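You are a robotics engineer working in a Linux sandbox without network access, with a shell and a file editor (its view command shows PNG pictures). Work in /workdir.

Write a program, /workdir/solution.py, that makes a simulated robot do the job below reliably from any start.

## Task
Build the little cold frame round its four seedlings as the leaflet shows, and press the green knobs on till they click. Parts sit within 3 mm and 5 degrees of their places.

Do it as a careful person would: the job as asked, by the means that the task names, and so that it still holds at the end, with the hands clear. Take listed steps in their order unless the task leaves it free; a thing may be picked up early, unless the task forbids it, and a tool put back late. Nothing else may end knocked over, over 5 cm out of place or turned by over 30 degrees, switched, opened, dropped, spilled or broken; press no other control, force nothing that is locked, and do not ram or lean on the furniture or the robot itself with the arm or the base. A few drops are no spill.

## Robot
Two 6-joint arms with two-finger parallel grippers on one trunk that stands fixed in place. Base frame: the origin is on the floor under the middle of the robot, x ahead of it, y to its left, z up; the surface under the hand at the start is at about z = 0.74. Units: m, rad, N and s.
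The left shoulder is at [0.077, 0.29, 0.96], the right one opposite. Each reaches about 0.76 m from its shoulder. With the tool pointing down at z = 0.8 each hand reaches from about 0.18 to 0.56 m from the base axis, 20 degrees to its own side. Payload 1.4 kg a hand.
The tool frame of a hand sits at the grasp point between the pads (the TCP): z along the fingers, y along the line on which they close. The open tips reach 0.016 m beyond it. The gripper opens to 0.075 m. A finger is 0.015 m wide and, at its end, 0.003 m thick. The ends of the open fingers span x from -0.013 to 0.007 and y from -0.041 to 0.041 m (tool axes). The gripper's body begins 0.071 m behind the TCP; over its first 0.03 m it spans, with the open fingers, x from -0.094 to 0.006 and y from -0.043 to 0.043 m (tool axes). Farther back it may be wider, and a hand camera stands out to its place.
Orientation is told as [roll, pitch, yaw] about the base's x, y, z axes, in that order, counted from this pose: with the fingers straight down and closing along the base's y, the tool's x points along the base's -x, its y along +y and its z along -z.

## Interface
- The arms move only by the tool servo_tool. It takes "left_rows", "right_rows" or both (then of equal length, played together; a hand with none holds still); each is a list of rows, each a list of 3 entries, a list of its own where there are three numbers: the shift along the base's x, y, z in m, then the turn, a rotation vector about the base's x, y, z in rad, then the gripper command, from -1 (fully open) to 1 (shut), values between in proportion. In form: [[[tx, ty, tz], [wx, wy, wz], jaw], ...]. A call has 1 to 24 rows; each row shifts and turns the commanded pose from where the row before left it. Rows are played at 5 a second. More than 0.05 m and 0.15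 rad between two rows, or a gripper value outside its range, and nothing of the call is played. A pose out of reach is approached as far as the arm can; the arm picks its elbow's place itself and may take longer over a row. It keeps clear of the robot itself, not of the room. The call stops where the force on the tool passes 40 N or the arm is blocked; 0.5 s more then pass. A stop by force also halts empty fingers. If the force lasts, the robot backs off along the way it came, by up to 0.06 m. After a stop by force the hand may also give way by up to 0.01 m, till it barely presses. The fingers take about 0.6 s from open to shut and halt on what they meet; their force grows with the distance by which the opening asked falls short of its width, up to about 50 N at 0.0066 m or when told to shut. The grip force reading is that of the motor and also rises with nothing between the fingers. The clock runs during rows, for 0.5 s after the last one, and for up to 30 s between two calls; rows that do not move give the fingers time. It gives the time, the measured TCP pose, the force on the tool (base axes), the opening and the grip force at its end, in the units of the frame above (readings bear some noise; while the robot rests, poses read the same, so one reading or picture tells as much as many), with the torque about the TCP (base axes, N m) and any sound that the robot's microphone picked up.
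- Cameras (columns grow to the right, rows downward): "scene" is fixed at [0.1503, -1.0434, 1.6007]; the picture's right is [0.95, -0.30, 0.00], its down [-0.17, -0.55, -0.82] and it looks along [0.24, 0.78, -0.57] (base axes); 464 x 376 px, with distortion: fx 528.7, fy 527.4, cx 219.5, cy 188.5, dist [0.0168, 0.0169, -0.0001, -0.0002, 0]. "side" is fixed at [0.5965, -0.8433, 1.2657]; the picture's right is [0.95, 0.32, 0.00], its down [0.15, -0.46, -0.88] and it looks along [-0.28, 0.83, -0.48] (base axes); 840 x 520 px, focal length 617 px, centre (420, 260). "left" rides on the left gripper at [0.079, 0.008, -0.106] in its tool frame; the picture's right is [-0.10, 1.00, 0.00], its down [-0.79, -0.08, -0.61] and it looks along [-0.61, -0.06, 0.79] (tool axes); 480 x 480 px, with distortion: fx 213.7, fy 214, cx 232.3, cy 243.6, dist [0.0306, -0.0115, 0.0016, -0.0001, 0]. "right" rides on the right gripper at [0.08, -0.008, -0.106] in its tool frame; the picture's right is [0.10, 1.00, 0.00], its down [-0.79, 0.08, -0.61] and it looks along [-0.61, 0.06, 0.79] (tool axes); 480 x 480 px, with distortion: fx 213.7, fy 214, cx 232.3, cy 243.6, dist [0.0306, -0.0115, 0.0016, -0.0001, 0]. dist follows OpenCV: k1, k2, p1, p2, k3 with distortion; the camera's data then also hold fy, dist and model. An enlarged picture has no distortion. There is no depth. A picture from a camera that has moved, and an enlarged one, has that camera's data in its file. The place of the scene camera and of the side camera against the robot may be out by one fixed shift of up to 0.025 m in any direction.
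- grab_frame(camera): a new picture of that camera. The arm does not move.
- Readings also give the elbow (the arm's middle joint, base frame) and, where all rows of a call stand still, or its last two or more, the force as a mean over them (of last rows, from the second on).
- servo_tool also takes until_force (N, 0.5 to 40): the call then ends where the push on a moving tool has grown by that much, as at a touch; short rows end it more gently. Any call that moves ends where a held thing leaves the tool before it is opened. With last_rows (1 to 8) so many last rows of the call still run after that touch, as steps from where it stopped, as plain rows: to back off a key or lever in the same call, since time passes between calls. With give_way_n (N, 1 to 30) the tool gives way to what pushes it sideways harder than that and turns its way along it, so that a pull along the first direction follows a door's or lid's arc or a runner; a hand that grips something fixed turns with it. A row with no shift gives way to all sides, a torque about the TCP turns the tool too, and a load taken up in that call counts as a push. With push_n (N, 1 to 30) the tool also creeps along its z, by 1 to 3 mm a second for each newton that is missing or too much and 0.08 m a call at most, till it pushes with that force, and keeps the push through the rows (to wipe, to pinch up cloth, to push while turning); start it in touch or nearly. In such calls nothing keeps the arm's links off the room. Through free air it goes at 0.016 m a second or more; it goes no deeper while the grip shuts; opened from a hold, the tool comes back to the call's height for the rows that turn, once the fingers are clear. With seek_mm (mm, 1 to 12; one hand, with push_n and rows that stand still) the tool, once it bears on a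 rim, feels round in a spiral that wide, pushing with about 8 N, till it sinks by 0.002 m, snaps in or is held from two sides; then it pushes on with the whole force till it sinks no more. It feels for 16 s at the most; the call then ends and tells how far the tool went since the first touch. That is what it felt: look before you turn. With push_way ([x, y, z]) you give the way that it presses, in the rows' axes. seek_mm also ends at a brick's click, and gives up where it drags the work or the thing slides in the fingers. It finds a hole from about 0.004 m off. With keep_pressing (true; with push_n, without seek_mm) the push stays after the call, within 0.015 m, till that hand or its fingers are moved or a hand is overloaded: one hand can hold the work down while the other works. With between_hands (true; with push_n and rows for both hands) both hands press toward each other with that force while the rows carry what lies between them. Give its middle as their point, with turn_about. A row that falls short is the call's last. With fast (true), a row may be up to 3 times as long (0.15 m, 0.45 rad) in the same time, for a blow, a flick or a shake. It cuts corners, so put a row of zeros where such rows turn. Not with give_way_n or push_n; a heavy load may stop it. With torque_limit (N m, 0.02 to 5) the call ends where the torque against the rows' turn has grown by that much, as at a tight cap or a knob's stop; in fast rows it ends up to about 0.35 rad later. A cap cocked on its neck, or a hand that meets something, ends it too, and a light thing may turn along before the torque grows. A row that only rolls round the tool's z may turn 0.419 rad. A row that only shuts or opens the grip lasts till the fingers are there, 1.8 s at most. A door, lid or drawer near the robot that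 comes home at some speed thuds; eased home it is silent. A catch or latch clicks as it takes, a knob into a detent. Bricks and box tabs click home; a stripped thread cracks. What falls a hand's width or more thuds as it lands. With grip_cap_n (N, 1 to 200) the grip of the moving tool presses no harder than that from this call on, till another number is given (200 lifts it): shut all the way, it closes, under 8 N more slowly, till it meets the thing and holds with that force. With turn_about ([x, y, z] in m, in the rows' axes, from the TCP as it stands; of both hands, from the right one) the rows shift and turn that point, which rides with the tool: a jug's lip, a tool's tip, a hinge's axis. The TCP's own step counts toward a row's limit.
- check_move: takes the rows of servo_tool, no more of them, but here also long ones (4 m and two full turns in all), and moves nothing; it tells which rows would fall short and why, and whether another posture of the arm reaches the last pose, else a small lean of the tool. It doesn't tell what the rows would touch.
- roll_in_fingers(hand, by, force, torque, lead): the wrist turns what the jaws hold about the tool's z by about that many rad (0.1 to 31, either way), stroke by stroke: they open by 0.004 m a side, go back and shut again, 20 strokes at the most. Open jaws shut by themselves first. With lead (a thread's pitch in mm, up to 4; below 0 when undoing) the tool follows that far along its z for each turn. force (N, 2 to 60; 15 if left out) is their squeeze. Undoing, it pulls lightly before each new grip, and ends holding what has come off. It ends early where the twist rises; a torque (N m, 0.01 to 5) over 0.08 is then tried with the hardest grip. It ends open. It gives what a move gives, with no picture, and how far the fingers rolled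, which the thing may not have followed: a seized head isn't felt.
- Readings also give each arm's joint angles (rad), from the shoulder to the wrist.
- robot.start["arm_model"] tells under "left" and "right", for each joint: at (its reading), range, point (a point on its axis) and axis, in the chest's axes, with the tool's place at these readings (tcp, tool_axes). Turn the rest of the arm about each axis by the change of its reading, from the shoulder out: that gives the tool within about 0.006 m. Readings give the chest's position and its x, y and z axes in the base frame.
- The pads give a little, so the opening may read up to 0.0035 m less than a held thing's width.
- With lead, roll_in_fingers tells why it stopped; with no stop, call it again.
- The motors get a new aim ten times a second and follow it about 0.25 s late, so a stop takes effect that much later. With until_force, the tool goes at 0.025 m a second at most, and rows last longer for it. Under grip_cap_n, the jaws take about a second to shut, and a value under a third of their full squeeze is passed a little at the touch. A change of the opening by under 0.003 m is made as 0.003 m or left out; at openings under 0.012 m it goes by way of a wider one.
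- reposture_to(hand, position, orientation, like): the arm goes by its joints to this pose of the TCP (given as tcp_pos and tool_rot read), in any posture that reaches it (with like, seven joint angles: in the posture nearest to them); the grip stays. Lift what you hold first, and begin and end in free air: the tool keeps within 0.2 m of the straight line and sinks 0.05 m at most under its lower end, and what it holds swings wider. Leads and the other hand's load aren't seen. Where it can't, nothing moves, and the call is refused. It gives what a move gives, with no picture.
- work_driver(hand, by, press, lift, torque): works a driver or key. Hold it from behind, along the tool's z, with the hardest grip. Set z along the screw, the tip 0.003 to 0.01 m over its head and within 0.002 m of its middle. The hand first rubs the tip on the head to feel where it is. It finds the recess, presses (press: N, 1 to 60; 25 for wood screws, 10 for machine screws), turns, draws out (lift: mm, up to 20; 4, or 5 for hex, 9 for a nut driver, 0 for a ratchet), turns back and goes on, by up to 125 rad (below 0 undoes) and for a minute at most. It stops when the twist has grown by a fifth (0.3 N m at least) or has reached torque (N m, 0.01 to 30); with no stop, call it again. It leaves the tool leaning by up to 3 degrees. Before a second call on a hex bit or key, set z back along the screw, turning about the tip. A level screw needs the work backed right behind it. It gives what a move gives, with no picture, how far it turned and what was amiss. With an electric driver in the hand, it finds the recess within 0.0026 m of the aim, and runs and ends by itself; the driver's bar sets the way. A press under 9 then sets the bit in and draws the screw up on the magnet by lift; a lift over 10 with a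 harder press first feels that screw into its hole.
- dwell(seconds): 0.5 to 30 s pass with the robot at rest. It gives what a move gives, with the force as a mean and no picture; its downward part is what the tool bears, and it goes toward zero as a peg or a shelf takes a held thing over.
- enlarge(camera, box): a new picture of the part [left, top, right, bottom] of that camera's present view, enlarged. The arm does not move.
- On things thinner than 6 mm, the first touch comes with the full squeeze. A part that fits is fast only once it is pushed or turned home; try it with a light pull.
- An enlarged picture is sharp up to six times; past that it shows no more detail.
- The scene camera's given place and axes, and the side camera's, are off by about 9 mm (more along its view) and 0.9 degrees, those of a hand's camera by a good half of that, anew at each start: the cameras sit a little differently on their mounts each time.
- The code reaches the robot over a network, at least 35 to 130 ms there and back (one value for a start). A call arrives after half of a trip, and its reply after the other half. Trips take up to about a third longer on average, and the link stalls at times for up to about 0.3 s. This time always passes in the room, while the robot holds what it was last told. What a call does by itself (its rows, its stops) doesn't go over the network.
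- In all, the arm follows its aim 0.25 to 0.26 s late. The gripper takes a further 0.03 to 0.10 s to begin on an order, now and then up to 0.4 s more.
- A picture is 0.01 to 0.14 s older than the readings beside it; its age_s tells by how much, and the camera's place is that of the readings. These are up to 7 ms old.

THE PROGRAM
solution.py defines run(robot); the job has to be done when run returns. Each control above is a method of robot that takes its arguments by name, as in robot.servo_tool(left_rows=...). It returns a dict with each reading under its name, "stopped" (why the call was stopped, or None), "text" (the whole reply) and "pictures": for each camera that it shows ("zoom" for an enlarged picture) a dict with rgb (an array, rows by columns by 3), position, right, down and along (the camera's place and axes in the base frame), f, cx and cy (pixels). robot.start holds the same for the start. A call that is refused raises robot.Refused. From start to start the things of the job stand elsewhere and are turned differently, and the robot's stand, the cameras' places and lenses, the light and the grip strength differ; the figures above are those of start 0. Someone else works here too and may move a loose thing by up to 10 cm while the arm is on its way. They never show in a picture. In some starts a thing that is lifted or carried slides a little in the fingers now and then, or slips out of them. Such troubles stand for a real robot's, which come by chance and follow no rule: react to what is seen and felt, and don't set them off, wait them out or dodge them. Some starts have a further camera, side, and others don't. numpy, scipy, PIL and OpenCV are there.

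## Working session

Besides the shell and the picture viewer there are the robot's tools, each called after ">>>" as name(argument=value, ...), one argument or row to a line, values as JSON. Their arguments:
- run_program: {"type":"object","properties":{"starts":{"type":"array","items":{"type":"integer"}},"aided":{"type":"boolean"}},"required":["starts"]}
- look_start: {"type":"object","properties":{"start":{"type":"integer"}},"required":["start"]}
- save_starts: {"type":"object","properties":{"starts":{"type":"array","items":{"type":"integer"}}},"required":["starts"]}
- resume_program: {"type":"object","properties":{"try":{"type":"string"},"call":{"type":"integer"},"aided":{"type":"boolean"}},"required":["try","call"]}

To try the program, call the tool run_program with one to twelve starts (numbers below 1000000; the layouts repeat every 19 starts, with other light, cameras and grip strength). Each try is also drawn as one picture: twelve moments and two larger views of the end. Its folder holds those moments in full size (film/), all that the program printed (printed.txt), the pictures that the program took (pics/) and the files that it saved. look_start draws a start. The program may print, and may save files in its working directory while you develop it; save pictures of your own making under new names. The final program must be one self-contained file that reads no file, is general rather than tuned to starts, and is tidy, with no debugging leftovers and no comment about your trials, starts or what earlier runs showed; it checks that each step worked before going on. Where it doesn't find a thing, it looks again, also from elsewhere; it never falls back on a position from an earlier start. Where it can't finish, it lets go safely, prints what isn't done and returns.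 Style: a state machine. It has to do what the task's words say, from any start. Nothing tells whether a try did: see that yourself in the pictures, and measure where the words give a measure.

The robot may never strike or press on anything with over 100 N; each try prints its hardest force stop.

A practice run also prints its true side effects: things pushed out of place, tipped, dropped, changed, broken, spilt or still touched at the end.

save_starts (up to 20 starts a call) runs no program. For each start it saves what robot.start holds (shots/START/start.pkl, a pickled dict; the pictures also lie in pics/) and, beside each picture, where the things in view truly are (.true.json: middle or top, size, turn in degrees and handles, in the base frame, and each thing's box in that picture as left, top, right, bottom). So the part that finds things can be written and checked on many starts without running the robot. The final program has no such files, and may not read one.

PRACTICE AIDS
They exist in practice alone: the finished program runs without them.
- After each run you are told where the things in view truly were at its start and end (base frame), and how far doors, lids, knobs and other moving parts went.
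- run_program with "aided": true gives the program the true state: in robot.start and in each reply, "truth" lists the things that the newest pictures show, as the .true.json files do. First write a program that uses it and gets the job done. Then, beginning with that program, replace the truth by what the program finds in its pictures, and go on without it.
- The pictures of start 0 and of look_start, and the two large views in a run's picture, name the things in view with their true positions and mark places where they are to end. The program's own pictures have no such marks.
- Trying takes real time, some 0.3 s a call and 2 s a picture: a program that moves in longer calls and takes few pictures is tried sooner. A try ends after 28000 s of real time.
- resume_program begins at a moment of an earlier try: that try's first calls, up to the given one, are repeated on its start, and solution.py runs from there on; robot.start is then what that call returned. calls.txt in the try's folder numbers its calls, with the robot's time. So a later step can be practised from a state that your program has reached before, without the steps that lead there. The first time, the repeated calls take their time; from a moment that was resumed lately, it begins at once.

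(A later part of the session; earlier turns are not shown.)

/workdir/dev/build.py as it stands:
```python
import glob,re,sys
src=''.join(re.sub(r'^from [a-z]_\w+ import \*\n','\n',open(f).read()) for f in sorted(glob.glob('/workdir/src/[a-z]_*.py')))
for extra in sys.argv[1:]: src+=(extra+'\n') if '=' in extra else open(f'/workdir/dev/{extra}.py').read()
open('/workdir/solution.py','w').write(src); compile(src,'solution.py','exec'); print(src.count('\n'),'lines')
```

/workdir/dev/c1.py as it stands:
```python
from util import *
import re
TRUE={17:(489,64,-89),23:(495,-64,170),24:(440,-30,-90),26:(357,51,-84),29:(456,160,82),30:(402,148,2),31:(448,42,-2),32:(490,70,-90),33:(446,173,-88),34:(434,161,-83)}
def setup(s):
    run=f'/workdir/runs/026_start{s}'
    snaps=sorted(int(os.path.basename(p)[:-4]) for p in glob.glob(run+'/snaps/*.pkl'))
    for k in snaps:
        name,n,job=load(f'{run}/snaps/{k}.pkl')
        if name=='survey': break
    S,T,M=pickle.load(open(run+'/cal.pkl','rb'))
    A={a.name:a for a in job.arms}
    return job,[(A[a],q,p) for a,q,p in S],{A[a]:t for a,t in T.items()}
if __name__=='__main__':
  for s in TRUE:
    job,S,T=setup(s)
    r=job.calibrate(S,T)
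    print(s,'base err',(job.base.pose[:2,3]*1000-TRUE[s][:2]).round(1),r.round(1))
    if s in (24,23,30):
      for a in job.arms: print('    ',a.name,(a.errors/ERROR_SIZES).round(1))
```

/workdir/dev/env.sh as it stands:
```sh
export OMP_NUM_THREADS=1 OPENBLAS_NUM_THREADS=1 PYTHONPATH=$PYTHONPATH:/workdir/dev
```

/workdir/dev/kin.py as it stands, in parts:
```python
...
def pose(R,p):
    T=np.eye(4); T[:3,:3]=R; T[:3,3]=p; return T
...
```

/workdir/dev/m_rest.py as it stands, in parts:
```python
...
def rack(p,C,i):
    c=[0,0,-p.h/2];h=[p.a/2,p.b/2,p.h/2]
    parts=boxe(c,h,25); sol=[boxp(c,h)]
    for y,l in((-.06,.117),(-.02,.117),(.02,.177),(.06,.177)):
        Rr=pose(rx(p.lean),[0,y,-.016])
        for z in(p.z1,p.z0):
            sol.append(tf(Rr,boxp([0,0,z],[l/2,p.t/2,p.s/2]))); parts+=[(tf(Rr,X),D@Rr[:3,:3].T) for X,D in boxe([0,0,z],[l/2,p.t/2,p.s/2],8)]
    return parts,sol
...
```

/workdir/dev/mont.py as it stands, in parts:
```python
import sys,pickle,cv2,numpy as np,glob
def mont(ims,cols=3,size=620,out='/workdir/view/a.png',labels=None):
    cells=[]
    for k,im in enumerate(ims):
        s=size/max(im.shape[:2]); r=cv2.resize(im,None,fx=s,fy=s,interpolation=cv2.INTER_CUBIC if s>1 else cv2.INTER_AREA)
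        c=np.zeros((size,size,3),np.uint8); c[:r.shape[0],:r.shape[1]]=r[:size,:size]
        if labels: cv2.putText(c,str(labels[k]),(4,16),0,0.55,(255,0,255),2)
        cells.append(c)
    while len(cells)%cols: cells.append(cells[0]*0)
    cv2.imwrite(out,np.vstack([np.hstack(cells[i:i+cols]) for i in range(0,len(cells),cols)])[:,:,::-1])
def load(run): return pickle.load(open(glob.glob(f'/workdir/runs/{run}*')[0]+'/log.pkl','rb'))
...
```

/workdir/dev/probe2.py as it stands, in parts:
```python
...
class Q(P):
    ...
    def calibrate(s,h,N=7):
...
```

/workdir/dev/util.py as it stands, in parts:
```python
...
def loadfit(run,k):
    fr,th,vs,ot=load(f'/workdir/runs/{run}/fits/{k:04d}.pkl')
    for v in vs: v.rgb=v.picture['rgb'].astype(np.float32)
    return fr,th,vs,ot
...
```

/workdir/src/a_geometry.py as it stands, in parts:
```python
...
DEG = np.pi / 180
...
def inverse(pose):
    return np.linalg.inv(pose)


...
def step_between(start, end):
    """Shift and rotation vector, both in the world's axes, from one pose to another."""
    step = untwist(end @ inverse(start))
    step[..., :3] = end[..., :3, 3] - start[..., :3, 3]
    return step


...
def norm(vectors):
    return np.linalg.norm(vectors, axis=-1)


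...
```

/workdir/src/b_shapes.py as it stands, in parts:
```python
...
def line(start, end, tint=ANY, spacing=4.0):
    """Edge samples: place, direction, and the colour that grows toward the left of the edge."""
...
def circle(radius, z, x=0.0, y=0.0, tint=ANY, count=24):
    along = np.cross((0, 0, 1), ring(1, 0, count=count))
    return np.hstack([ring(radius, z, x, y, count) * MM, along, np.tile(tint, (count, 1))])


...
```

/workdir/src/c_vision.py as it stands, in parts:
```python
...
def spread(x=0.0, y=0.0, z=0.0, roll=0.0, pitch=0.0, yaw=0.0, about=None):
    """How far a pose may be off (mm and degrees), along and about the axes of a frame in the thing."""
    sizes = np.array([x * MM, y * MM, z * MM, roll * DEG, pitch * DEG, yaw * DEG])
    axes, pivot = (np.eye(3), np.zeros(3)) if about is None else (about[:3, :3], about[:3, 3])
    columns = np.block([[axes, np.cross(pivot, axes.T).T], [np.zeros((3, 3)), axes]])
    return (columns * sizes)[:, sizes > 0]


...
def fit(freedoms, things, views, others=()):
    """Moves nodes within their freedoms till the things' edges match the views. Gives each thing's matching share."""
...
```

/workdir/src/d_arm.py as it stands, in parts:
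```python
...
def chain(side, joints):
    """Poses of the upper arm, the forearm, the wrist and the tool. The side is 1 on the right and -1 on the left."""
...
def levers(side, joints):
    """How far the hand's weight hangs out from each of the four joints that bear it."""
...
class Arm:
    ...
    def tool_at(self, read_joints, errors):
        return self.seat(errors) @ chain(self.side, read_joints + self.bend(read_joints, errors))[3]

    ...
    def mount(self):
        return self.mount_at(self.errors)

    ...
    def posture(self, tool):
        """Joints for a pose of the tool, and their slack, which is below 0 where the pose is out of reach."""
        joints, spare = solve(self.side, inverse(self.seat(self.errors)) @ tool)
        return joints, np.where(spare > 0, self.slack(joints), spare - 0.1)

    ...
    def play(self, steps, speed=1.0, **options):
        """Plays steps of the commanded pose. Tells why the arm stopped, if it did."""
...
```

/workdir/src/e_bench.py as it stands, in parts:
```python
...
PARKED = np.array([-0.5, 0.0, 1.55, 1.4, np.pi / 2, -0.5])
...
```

```bash
cd /workdir/dev; . ./env.sh; python -c "import matplotlib" ; cat > c3.py <<'E'
from c1 import *
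job,S,T=setup(24); A={a.name:a for a in job.arms}
D=pickle.load(open('/workdir/runs/027_start24/play.pkl','rb'))
print(len(D),sum(p is None for _,_,p in D))
prev={}; DD=[]
for a,q,p in D:
    d=np.sign(q-prev.get(a,PARKED)); prev[a]=q
    if p is not None: DD.append((A[a],q,p,d))
def errs():
    R=[];Q=[]
    for a,q,p,d in DD:
        R.append(step_between(job.base.pose,a.tool_at(q,a.errors)@a.mount@p))
        tool=job.base.pose@inverse(p)@inverse(a.mount)
        Q.append(a.posture(tool)[0]-q)
    return np.array(R),np.array(Q)
if __name__=='__main__':
  R,Q=errs(); print('before',np.percentile(norm(R[:,:3])*1000,[50,80,95,100]),np.percentile(norm(R[:,3:])/DEG,[50,80,95,100]))
  job.calibrate([x[:3] for x in DD],T)
  R,Q=errs(); print('after',np.percentile(norm(R[:,:3])*1000,[50,80,95,100]),np.percentile(norm(R[:,3:])/DEG,[50,80,95,100]))
  im=np.full((900,1800,3),255,np.uint8)
  for r,a in enumerate(job.arms):
    idx=[k for k,x in enumerate(DD) if x[0] is a]; q=np.array([DD[k][1] for k in idx]); d=np.array([DD[k][3] for k in idx]); L=levers(a.side,q)
    t=chain(a.side,q)[3]; l6=np.cross(t[:,:3,2],t[:,:3,0])[:,2]*a.side
    X=np.c_[q[:,0],L,l6]; Y=(Q[idx]-np.median(Q[idx],0))/DEG
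    for j in range(6):
        x0,y0=j*300,r*450; cv2.rectangle(im,(x0,y0),(x0+299,y0+449),(0,0,0)); lo,hi=X[:,j].min(),X[:,j].max()
        cv2.putText(im,'J%d %.2f..%.2f'%(j+1,lo,hi),(x0+5,y0+15),0,.5,(0,0,0))
        for g in range(-3,4): cv2.line(im,(x0,y0+225-g*70),(x0+299,y0+225-g*70),(220,220,220))
        if lo<0<hi: cv2.line(im,(int(x0+10-lo/(hi-lo)*280),y0),(int(x0+10-lo/(hi-lo)*280),y0+449),(200,200,200))
        for x,y,s in zip(X[:,j],Y[:,j],d[:,j]): cv2.circle(im,(int(x0+10+(x-lo)/(hi-lo)*280),int(y0+225-np.clip(y,-3.1,3.1)*70)),3,(0,0,255) if s>0 else (255,0,0),-1)
  cv2.imwrite('/workdir/view/a.png',im)
E
time python c3.py
```

```text
150 0
before [2.22 3.26 5.31 9.37] [0.26 0.38 0.53 0.86]
after [1.27 1.77 2.75 8.55] [0.18 0.25 0.36 0.5 ]Traceback (most recent call last):
  File "<string>", line 1, in <module>
    import matplotlib
ModuleNotFoundError: No module named 'matplotlib'

real	0m23.391s
user	0m23.277s
sys	0m0.088s
```

View /workdir/view/a.png

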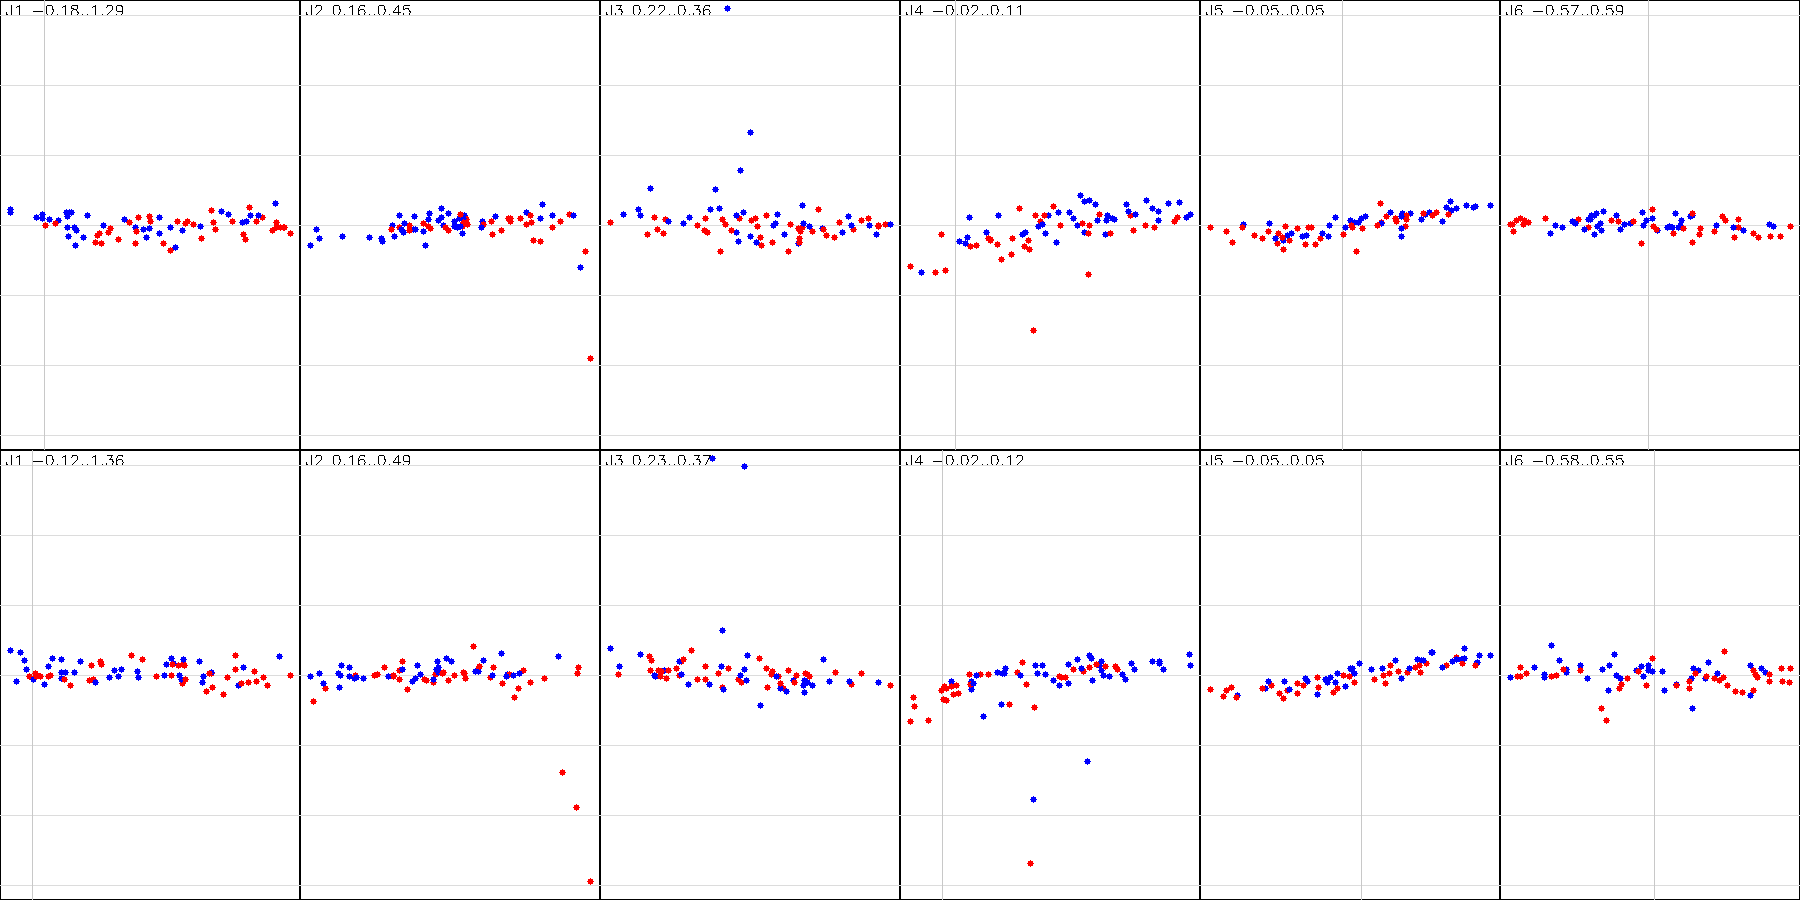

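```bash
cd /workdir/dev; . ./env.sh; ls ../runs/026_start24/fits/*.pkl | xargs -n1 basename | tr -d '.pkl' | tr '\n' ' '; ls ../runs/025_start24/fits/*.pkl | wc -l; cat > c4.py <<'E'
from c3 import *
for run,k in (('025_start24',4),('025_start24',10)):
    fr,th,vs,ot=loadfit(run,k); v=vs[0]; rack=th[0]
    a=min(job.arms,key=lambda a:abs(a.mount-v.offset).sum()); q=a.posture(v.parent.pose)[0]
    print(a.name,q,levers(a.side,q),'eye',v.pose[:3,3]*1000,'tcp',v.parent.pose[:3,3]*1000)
    p0=rack.pose.copy(); parts=[t for t in ot if t.parent is rack]
    for size in (2,.5): s=fit({rack:size*spread(4,4,.5,yaw=2)},[rack],vs,ot)
    print(s,step_between(p0,rack.pose)*[1000,1000,1000,57,57,57])
    for size in (2,1,1): s=fit({rack:size*spread(4,4,4,1,1,1)},[rack]+parts,vs,ot)
    print(s,step_between(p0,rack.pose)*[1000,1000,1000,57,57,57])
    Q=np.array([x[1] for x in DD if x[0] is a]); print('range',Q.min(0),Q.max(0))
E
python c4.py
```

```text
0002 0003 0004 0005 0006 0007 0008 0009 0010 0011 0012 0013 0014 0015 0016 0017 0018 0019 0020 0021 0022 0023 0024 0025 0026 0027 0028 0029 0030 0032 0033 0034 0035 0036 0037 0038 0039 0040 0041 0050 0054 0055 0056 0057 0058 0059 0060 0061 0062 0063 0064 0065 0069 0081 0082 0083 0084 0085 0086 0087 0088 0089 0090 0091 0092 0096 0105 0114 0122 0131 0140 0151 0161 0178 0190 0199 20
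150 0
right [ 0.29  0.9   0.68  1.28  1.94 -0.02] [ 0.49  0.28  0.03 -0.02] eye [ 431.93 -217.71 1028.84] tcp [ 550.44 -217.31  947.4 ]
[0.81] [10.55  1.16  0.66  0.    0.   -0.59]
[0.76 0.92 0.93 0.85 0.92] [10.87  0.73 -0.28  0.01 -0.01 -0.58]
range [-0.12 -0.71  0.6   0.04  0.75 -1.8 ] [1.36 0.9  2.73 1.35 2.58 1.99]
left [0.21 0.9  0.65 1.33 1.68 1.23] [ 0.49  0.28  0.03 -0.  ] eye [ 488.84   95.77 1043.57] tcp [563.09 169.06 949.8 ]
[0.53] [15.39 -0.67 -0.66  0.    0.   -1.04]
[0.51 0.56 0.58 0.62 0.56] [15.42 -0.65 -0.68  0.03  0.06 -0.97]
range [-0.18 -0.72  0.75 -0.02  0.58 -1.95] [1.29 0.7  2.65 1.32 2.42 1.86]
```

```bash
cd /workdir; ls; ls src dev runs | head -150; wc src/*.py; cp -r src src_026 2>/dev/null; cd dev; . ./env.sh; python build.py; wc ../solution.py
```

```text
dev
pics
runs
shots
solution.py
src
src_017
src_021
src_023
start0
view
dev:
__pycache__
a1.py
a2.py
a3.py
build.py
c1.py
c2.py
c3.py
c4.py
cal.pkl
cv.py
e1.py
e2.py
e3.py
ed.py
env.sh
exp_stiff.py
fv.py
h1.py
h2.py
k1.py
k2.py
k3.py
kin.py
m1.py
m2.py
m3.py
m4.py
m5.py
m6.py
m_base.py
m_cal.py
m_col.py
m_err.py
m_err2.py
m_fing.py
m_fr.py
m_leaf.py
m_post.py
m_pot.py
m_rest.py
m_tip.py
mont.py
p1.py
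p2.py
p3.py
p4.py
p5.py
p6.py
p7.py
p8.py
p9.py
pfit.py
probe.py
probe2.py
q1.py
q2.py
q3.py
q4.py
s1.py
s2.py
src_ctx2
suffix.py
t_base.py
t_plan.py
tr.sh
trk0.py
truth.py
util.py
world.py
x_fine.py
x_play.py
x_rep.py
x_survey.py

runs:
003_start5
005_start2
006_start6
006_start7
007_start2
008_start0
008_start1
008_start3
009_start13
009_start15
009_start4
009_start9
010_start0
010_start2
011_start2
011_start7
012_start2
013_start2
014_start0
014_start2
014_start4
014_start7
015_start0
015_start2
015_start4
015_start7
016_start0
017_start1
017_start10
017_start11
017_start12
017_start13
017_start14
017_start15
017_start3
017_start5
017_start6
017_start8
017_start9
018_start10
019_start10
020_start10
021_start16
021_start17
021_start18
021_start19
021_start20
021_start21
021_start22
021_start23
021_start24
021_start25
021_start26
021_start27
023_start19
024_start24
025_start24
026_start17
026_start18
026_start23
026_start24
026_start26
026_start28
026_start29
026_start30
026_start31
026_start32
026_start33
026_start34
027_start24

src:
a_geometry.py
    91    293   2417 src/a_geometry.py
   298   2019  15414 src/b_shapes.py
   241   1656  13425 src/c_vision.py
   308   1912  16047 src/d_arm.py
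   357   2220  18815 src/e_bench.py
   336   2322  19386 src/f_plan.py
   428   2127  19271 src/g_job.py
  2059  12549 104775 total
2059 lines
  2059  12525 104647 ../solution.py
```

```bash
cd /workdir; cat src/a_geometry.py src/b_shapes.py
```

```text
import collections
import itertools

import cv2
import numpy as np
from scipy.optimize import least_squares
from scipy.sparse.csgraph import dijkstra
from scipy.spatial import ConvexHull
from scipy.spatial.transform import Rotation

# ----------------------------------------------------------------------------
# Poses: 4 x 4 matrices, single or stacked. Lengths are in metres.
# ----------------------------------------------------------------------------

MM = 0.001
DEG = np.pi / 180
TABLE = 0.74


def shift(x=0.0, y=0.0, z=0.0):
    offset = np.stack(np.broadcast_arrays(x, y, z), -1)
    pose = np.tile(np.eye(4), offset.shape[:-1] + (1, 1))
    pose[..., :3, 3] = offset
    return pose


def turn(axis, angle):
    i, j = {'x': (1, 2), 'y': (2, 0), 'z': (0, 1)}[axis]
    pose = np.tile(np.eye(4), np.shape(angle) + (1, 1))
    pose[..., i, i] = pose[..., j, j] = np.cos(angle)
    pose[..., j, i] = np.sin(angle)
    pose[..., i, j] = -np.sin(angle)
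    return pose


def twist(step):
    """The pose that six numbers give: a shift and a rotation vector."""
    step = np.array(step, float)
    pose = shift(step[..., 0], step[..., 1], step[..., 2])
    pose[..., :3, :3] = Rotation.from_rotvec(step[..., 3:]).as_matrix()
    return pose


def untwist(pose):
    return np.concatenate([pose[..., :3, 3], Rotation.from_matrix(pose[..., :3, :3]).as_rotvec()], -1)


def inverse(pose):
    return np.linalg.inv(pose)


def carry(pose, points):
    return points @ np.swapaxes(pose[..., :3, :3], -1, -2) + pose[..., None, :3, 3]


def step_between(start, end):
    """Shift and rotation vector, both in the world's axes, from one pose to another."""
    step = untwist(end @ inverse(start))
    step[..., :3] = end[..., :3, 3] - start[..., :3, 3]
    return step


def stepped(pose, step):
    moved = twist(step)
    moved[..., :3, :3] = moved[..., :3, :3] @ pose[..., :3, :3]
    moved[..., :3, 3] += pose[..., :3, 3]
    return moved


def norm(vectors):
    return np.linalg.norm(vectors, axis=-1)


def unit(vectors):
    return vectors / (norm(vectors)[..., None] + 1e-12)


def heading(pose):
    return np.arctan2(pose[..., 1, 0], pose[..., 0, 0])


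def lean(pose):
    return np.arccos(np.clip(pose[..., 2, 2], -1, 1))


def upright(pose, height):
    return shift(pose[0, 3], pose[1, 3], height) @ turn('z', heading(pose))


def grid(*axes):
    return np.array(list(itertools.product(*axes)), float)
from a_geometry import *

# ----------------------------------------------------------------------------
# Shapes. They are written down in millimetres.
# ----------------------------------------------------------------------------

ANY, PINE, PALE, GREEN, BLACK = (0, 0, 0), (1, 1, 0), (0, 0, 1), (-1, 0, 0), (-1, -1, -1)


def block(x, y, z):
    """Corners of a box; each argument is a half size or a range."""
    return grid(*[(-a, a) if np.isscalar(a) else a for a in (x, y, z)])


def ring(radius, z, x=0.0, y=0.0, count=12):
    angle = np.arange(count) * 2 * np.pi / count
    return np.stack([x + radius * np.cos(angle), y + radius * np.sin(angle), z + 0 * angle], 1)


def drum(*profile, x=0.0, count=12):
    return np.vstack([ring(radius, z, x, count=count) for z, radius in profile])


def oblong(half_x, half_y, z, x=0.0, y=0.0):
    return np.array([(x + a * half_x, y + b * half_y, z) for a, b in ((-1, -1), (1, -1), (1, 1), (-1, 1))])


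def line(start, end, tint=ANY, spacing=4.0):
    """Edge samples: place, direction, and the colour that grows toward the left of the edge."""
    start, end = np.array(start, float), np.array(end, float)
    length = norm(end - start)
    count = max(1, round(length / spacing))
    along = 0.5 + ((np.arange(count) + 0.5) / count - 0.5) * max(0.0, 1 - 1 / length)
    places = (start + along[:, None] * (end - start)) * MM
    return np.hstack([places, np.tile(np.r_[unit(end - start), tint], (count, 1))])


def outline(corners, tint=ANY, spacing=4.0):
    return np.vstack([line(a, b, tint, spacing) for a, b in zip(corners, np.roll(corners, -1, 0))])


def circle(radius, z, x=0.0, y=0.0, tint=ANY, count=24):
    along = np.cross((0, 0, 1), ring(1, 0, count=count))
    return np.hstack([ring(radius, z, x, y, count) * MM, along, np.tile(tint, (count, 1))])


def uprights(corners, height, spacing=4.0):
    return np.vstack([line(corner, corner + np.array([0, 0, height]), ANY, spacing) for corner in corners])


def skin(corners, spacing):
    """Points spread over the surface of a convex solid."""
    points = []
    for triangle in corners[ConvexHull(corners).simplices]:
        count = int(norm(triangle - np.roll(triangle, 1, 0)).max() / spacing * 1.5) + 1
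        shares = grid(range(count + 1), range(count + 1))
        shares = shares[shares.sum(1) <= count] / count
        points.append(triangle[0] + shares @ (triangle[1:] - triangle[0]))
    points = np.vstack([corners] + points)
    kept = np.unique(np.round(points / spacing), axis=0, return_index=True)[1]
    return points[np.union1d(kept, np.arange(len(corners)))]


class Shape:
    """Convex solids for collisions and shadows, edges for fitting, colour marks for searching.

    cones: (z0, r0, z1, r1) and heads: (profile, tint), both round the z axis, give edges that depend on the eye.
    marks: (colour map, weight, points); symmetry: the turn that leaves the look unchanged, 0 for any.
    """

    def __init__(self, solids, edges=(), cones=(), heads=(), marks=(), symmetry=np.pi, spacing=10.0):
        self.solids = [np.array(corners, float) * MM for corners in solids]
        faces = [np.unique(ConvexHull(corners).equations.round(6), axis=0) for corners in self.solids]
        self.planes = np.stack([np.resize(f, (max(map(len, faces)), 4)) for f in faces])
        self.skin = np.vstack([skin(corners, spacing * MM) for corners in self.solids])
        self.centre = (self.skin.min(0) + self.skin.max(0)) / 2
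        self.radius = norm(self.skin - self.centre).max()
        self.edges = np.vstack([np.zeros((0, 9)), *edges])
        self.cones = np.array(cones) * MM
        self.heads = [(drum(*profile, count=36), tint) for profile, tint in heads]
        self.marks = [(name, weight, np.array(points, float) * MM) for name, weight, points in marks]
        self.symmetry, self.opaque = symmetry, self

    def edges_from(self, eye):
        edges = [self.edges]
        for z0, r0, z1, r1 in self.cones:
            share, side = grid(np.linspace(0.1, 0.9, max(3, int((z1 - z0) / 0.0025))), (-1, 1)).T
            z, radius, slope = z0 + share * (z1 - z0), r0 + share * (r1 - r0), (r0 - r1) / (z1 - z0)
            cosine = (radius + slope * (z - eye[2])) / (norm(eye[:2]) + 1e-6)
            angle = np.arctan2(eye[1], eye[0]) + side * np.arccos(cosine.clip(-1, 1))
            places = np.stack([radius * np.cos(angle), radius * np.sin(angle), z], 1)
            along = unit(np.cross(np.stack([np.cos(angle), np.sin(angle), slope + 0 * z], 1), places - eye))
            edges.append(np.hstack([places, along, 0 * along])[abs(cosine) < 0.95])
        for points, tint in self.heads:
            rays = points * MM - eye
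            forward = unit(rays.mean(0))
            across = unit(np.cross(forward, (0.01, 0.02, 1)))
            rim = points[ConvexHull(rays @ np.c_[np.cross(forward, across), across] / (rays @ forward)[:, None]).vertices]
            edges.append(outline(rim, tint, 1.8))
        return np.vstack(edges)

    def distance(self, points):
        """Distance of points in the shape's frame from it; too small off the corners, below 0 inside."""
        return (self.planes[..., :3] @ points.T + self.planes[..., 3:]).max(1).min(0)

    def hides(self, points, eye, margin):
        """Which points the shape, grown by the margin, hides from the eye."""
        normals, offsets = self.planes[..., :3], self.planes[..., 3] - margin
        height = np.einsum('nk,spk->nsp', points, normals) + offsets
        rate = normals @ eye + offsets - height
        crossing = -height / np.where(rate == 0, 1e-12, rate)
        enter = np.where(rate < 0, crossing, 0).max(-1).clip(0, None)
        leave = np.where(rate >= 0, crossing, 1).min(-1).clip(None, 1)
        return (enter < leave).any(-1)


CORNERS = [(95, 65), (-95, 65), (-95, -65), (95, -65)]
WELLS = [(42, 30), (-42, 30), (-42, -30), (42, -30)]
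POST_HOLES = [-84, -28, 28, 84]
PANE_SLOTS = [-60, -20, 20, 60]
BOARD, POST_HEIGHT, PEG_TOP, TENON, FRAME_HEIGHT, PANE_HEIGHT = 22.0, 92.0, 119.0, 15.0, 16.0, 91.0
WELL_DEPTH, SLOT_FLOOR, SLOT_TOP, LEDGE = 10.0, 6.0, 24.0, 10.3


def border(half_x, half_y, z):
    return outline(oblong(half_x, half_y, z), spacing=25)[:, :3] / MM


def base_shape():
    """The origin is in the middle of the top face."""
    edges = [outline(oblong(115, 85, 0), PINE)]
    edges += [outline(oblong(7.3, 7.3, 0, x, y)[::-1], PINE, 2.5) for x, y in CORNERS]
    edges += [circle(19.4, 0, x, y) for x, y in WELLS]
    marks = [('pine', 1, border(105, 75, 0)), ('pine', -1, border(130, 100, 0))]
    return Shape([block(115, 85, (-BOARD, 0))], edges, marks=marks, spacing=15)


def pot_shape():
    edges = [circle(23, 46, count=36), circle(20.9, 46, count=36), circle(17, 0, count=36)]
    marks = [('leaf', 1, ring(4, 62, count=4)), ('dark', 0.5, ring(12, 41, count=6)), ('dark', 0.3, ring(8, 14, count=4))]
    solids = [drum((0, 17), (46, 23)), drum((52, 3), (62, 17), (72, 10))]
    return Shape(solids, edges, cones=[(0, 17, 46, 23)], marks=marks, symmetry=0, spacing=8)


def post_shape():
    """The origin is at the shoulder; the grooves face +x and +y."""
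    section = np.array([(-11, -11), (11, -11), (11, -2.65), (6, -2.65), (6, 2.65), (11, 2.65), (11, 11),
                        (2.65, 11), (2.65, 6), (-2.65, 6), (-2.65, 11), (-11, 11)])
    foot = np.c_[section, np.zeros(12)]
    edges = [outline(foot + (0, 0, POST_HEIGHT), ANY, 2), uprights(foot[[0, 1, 2, 5, 6, 7, 10, 11]], POST_HEIGHT, 6)]
    edges += [line(foot[k], foot[(k + 1) % 12], ANY, 2) for k in (0, 1, 5, 6, 10, 11)]
    edges += [outline(oblong(7, 7, 2 - TENON), ANY, 2), uprights(oblong(7, 7, 2 - TENON), TENON - 2, 2)]
    solids = [block(11, 11, (0, POST_HEIGHT)), block(7, 7, (2 - TENON, 0)),
              drum((POST_HEIGHT, 4), (PEG_TOP - 2, 4), (PEG_TOP, 2))]
    marks = [('pale', 1, grid([-6], [0], range(8, 92, 15))), ('pale', -0.6, grid([0], (-28, 28), range(8, 92, 25))),
             ('pale', -0.3, grid([0], [0], (-18, 112)))]
    return Shape(solids, edges, [(POST_HEIGHT, 4, PEG_TOP - 2, 4)], marks=marks, symmetry=2 * np.pi, spacing=7)


def pane_shape(length):
    """The origin is in the middle of the lower edge, which runs along x. Only the two strips and the ribs are opaque."""
    strips, ribs = [(3, 9), (83, 89)], np.linspace(-1, 1, round(length / 10)) * (length / 2 - 3)
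    edges = [uprights(oblong(0.35, 1.7, 10, x), 72, 18) for x in ribs]
    for low, high in strips:
        for z in (low, high):
            corners = oblong(length / 2, 2.1, z)
            edges += [line(corners[k], corners[(k + 1) % 4], ANY, 1.2 if k % 2 else 6) for k in range(4)]
        edges.append(uprights(oblong(length / 2, 2.1, low), high - low, 2))
    shape = Shape([block(length / 2, 2.1, (0, PANE_HEIGHT))], edges, spacing=8)
    shape.opaque = Shape([block(length / 2, 2.1, strip) for strip in strips]
                         + [block((x - 0.35, x + 0.35), 1.7, (9, 83)) for x in ribs])
    return shape


def frame_shape():
    edges = [outline(oblong(110, 80, FRAME_HEIGHT), PALE), outline(oblong(110, 80, 0), ANY, 6), uprights(oblong(110, 80, 0), FRAME_HEIGHT, 2)]
    edges += [circle(4.6, FRAME_HEIGHT, x, y, BLACK, 12) for x, y in CORNERS]
    edges += [outline(oblong(36.5, 52, FRAME_HEIGHT, x)) for x in (-44.5, 44.5)]
    rails = [(110, (-80, -52)), (110, (52, 80)), ((-110, -81), 52), ((81, 110), 52), (8, 52)]
    solids = [block(x, y, (0, FRAME_HEIGHT)) for x, y in rails]
    solids += [block(x, y, (0, 10.3)) for x, y in [(81, (-52, -47)), (81, (47, 52)), ((-81, -76), 47), ((76, 81), 47), (13, 47)]]
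    marks = [('pale', 1, np.vstack([border(100, 70, 16), grid([0], (-30, 0, 30), [16])])),
             ('pale', -0.5, border(126, 96, 8)), ('pale', -0.5, grid((-45, 45), (-20, 0, 20), [5]))]
    return Shape(solids, edges, marks=marks, spacing=12)


def knob_shape():
    head = [(9, 9), (12, 10.4), (16, 11), (20.3, 10), (24, 6.4), (25, 0.5)]
    marks = [('knob', 1, np.vstack([ring(4, 16, count=4), [(0, 0, 8)]])), ('knob', -1, ring(24, 14, count=8))]
    return Shape([drum((0, 9), (9, 9)), drum(*head)], [circle(9, 0, count=36)], [(0, 9, 9, 9)], [(head, GREEN)], marks, symmetry=0, spacing=6)


def lid_shape():
    edges = [outline(oblong(35.5, 51, 4), PALE, 3), outline(oblong(29.2, 44.7, 4)[::-1], PALE, 3)]
    marks = [('pale', 1, border(31, 46.5, 4)), ('pale', -0.7, border(44, 60, 2)), ('pale', -0.3, [(0, 0, 26)])]
    solids = [block(35.5, 51, (0, 4)), drum((4, 5), (20, 5)), drum((20, 8), (25, 10), (31, 6))]
    return Shape(solids, edges, marks=marks)


def post_rack_shape():
    """The posts stand in a row along y."""
    edges = [outline(oblong(28, 110, BOARD)), outline(oblong(28, 110, 0), BLACK)]
    marks = [('pale', 1, grid([0], POST_HOLES, (45, 75, 105))), ('dark', 0.7, border(21, 103, BOARD)),
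             ('pale', -0.3, grid([0], (-120, -56, 0, 56, 120), [105]))]
    return Shape([block(28, 110, (0, BOARD))], edges, marks=marks, spacing=15)


def pane_rack_shape():
    """The slots run along x; the long panes stand toward +y."""
    edges = [outline(oblong(55, 75, SLOT_TOP)), outline(oblong(55, 75, 0), BLACK), uprights(oblong(55, 75, 0), SLOT_TOP)]
    edges += [line((-55, y + side, SLOT_TOP), (55, y + side, SLOT_TOP), ANY, 8) for y in PANE_SLOTS for side in (-2.65, 2.65)]
    panes = np.vstack([grid(np.linspace(-1, 1, 4) * (80 if y > 0 else 50), [y], (30, 90)) for y in PANE_SLOTS])
    marks = [('pale', 1, panes), ('pale', -0.7, np.vstack([border(105, 85, 90), grid((-80, 80), [-55], (30, 90))])),
             ('dark', 0.3, border(50, 70, 12))]
    return Shape([block(55, 75, (0, SLOT_TOP))], edges, marks=marks, symmetry=2 * np.pi, spacing=15)


def leaflet_shape():
    """The origin is in the middle of the lower edge; the sheet leans back toward +x."""
    def on_sheet(points):
        return carry(turn('y', -60 * DEG), np.array(points, float))

    sheet = on_sheet(oblong(148, 208, 0, x=148))
    marks = [('pale', 1, on_sheet(grid((20, 60, 130), (-195, -100, 0, 100, 195), [0]))),
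             ('pale', -0.5, grid((-25, -10), (-180, -90, 0, 90, 180), [0])),
             ('pale', -0.3, on_sheet(grid((10, 30), (-235, 235), [0])))]
    return Shape([np.vstack([sheet, oblong(90, 208, 0, x=90)])], [outline(sheet, ANY, 10)], marks=marks,
                 symmetry=2 * np.pi, spacing=60)


SHAPES = {'base': base_shape(), 'pot': pot_shape(), 'post': post_shape(), 'long pane': pane_shape(177),
          'short pane': pane_shape(117), 'frame': frame_shape(), 'knob': knob_shape(), 'lid': lid_shape(),
          'post rack': post_rack_shape(), 'pane rack': pane_rack_shape(), 'leaflet': leaflet_shape()}


def resting(kind, tilt):
    """The part leaning by so many degrees, with its middle over the origin and its lowest point at height 0."""
    pose, shape = turn('y', tilt * DEG), SHAPES[kind]
    return shift(*-carry(pose, shape.centre[None])[0, :2], -carry(pose, shape.skin)[:, 2].min()) @ pose


# The ways in which a kind of part can rest on the table. A knob stays on any side of its round head.
STANDING, LYING = np.eye(4), 45 * DEG
RESTS = {'pot': [STANDING, resting('pot', 82.6)], 'post': [resting('post', 90)], 'frame': [STANDING], 'lid': [STANDING],
         'knob': [STANDING] + [resting('knob', tilt) for tilt in (83, 110, 140, 170)]}


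class Node:
    """Has a pose, and may ride on a parent node at an offset."""

    def __init__(self, offset, parent=None):
        self.offset, self.parent = offset, parent

    @property
    def pose(self):
        return self.offset if self.parent is None else self.parent.pose @ self.offset

    def ride(self, parent):
        self.offset, self.parent = self.pose if parent is None else inverse(parent.pose) @ self.pose, parent

    def rides_on(self, node):
        return self is node or (self.parent is not None and self.parent.rides_on(node))


class Thing(Node):
    def __init__(self, kind, offset, parent=None, shape=None):
        super().__init__(offset, parent)
        self.kind, self.shape = kind, shape or SHAPES[kind]

    def middle(self):
        return carry(self.pose, self.shape.centre[None])[0]

    def lies(self):
        return lean(self.pose) > LYING

    def corners(self):
        return carry(self.pose, np.vstack(self.shape.solids))

    def hides(self, points, eye):
        inward = inverse(self.pose)
        return self.shape.opaque.hides(carry(inward, points), carry(inward, eye[None])[0], 0.5 * MM)


def clearance(movers, things, table=True, enough=0.04):
    """For each of the movers' stacked poses the least distance from the table and the things, exact up to enough."""
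    least, boxes = enough, [(thing, thing.corners().min(0) - enough, thing.corners().max(0) + enough) for thing in things]
    for mover in movers:
        poses = mover.pose.reshape(-1, 4, 4)
        points = poses[:, :3, :3] @ mover.shape.skin.T + poses[:, :3, 3:]
        lows, highs = points.min(2), points.max(2)
        least = np.minimum(least, lows[:, 2] - TABLE * table)
        for thing, low, high in boxes:
            close = np.flatnonzero(((highs > low) & (lows < high)).all(1))
            if len(close):
                rows, columns = np.nonzero(((points[close] > low[:, None]) & (points[close] < high[:, None])).all(1))
                inside = carry(inverse(thing.pose), points[close[rows], :, columns])
                np.minimum.at(least, close[rows], thing.shape.distance(inside))
    return least
```

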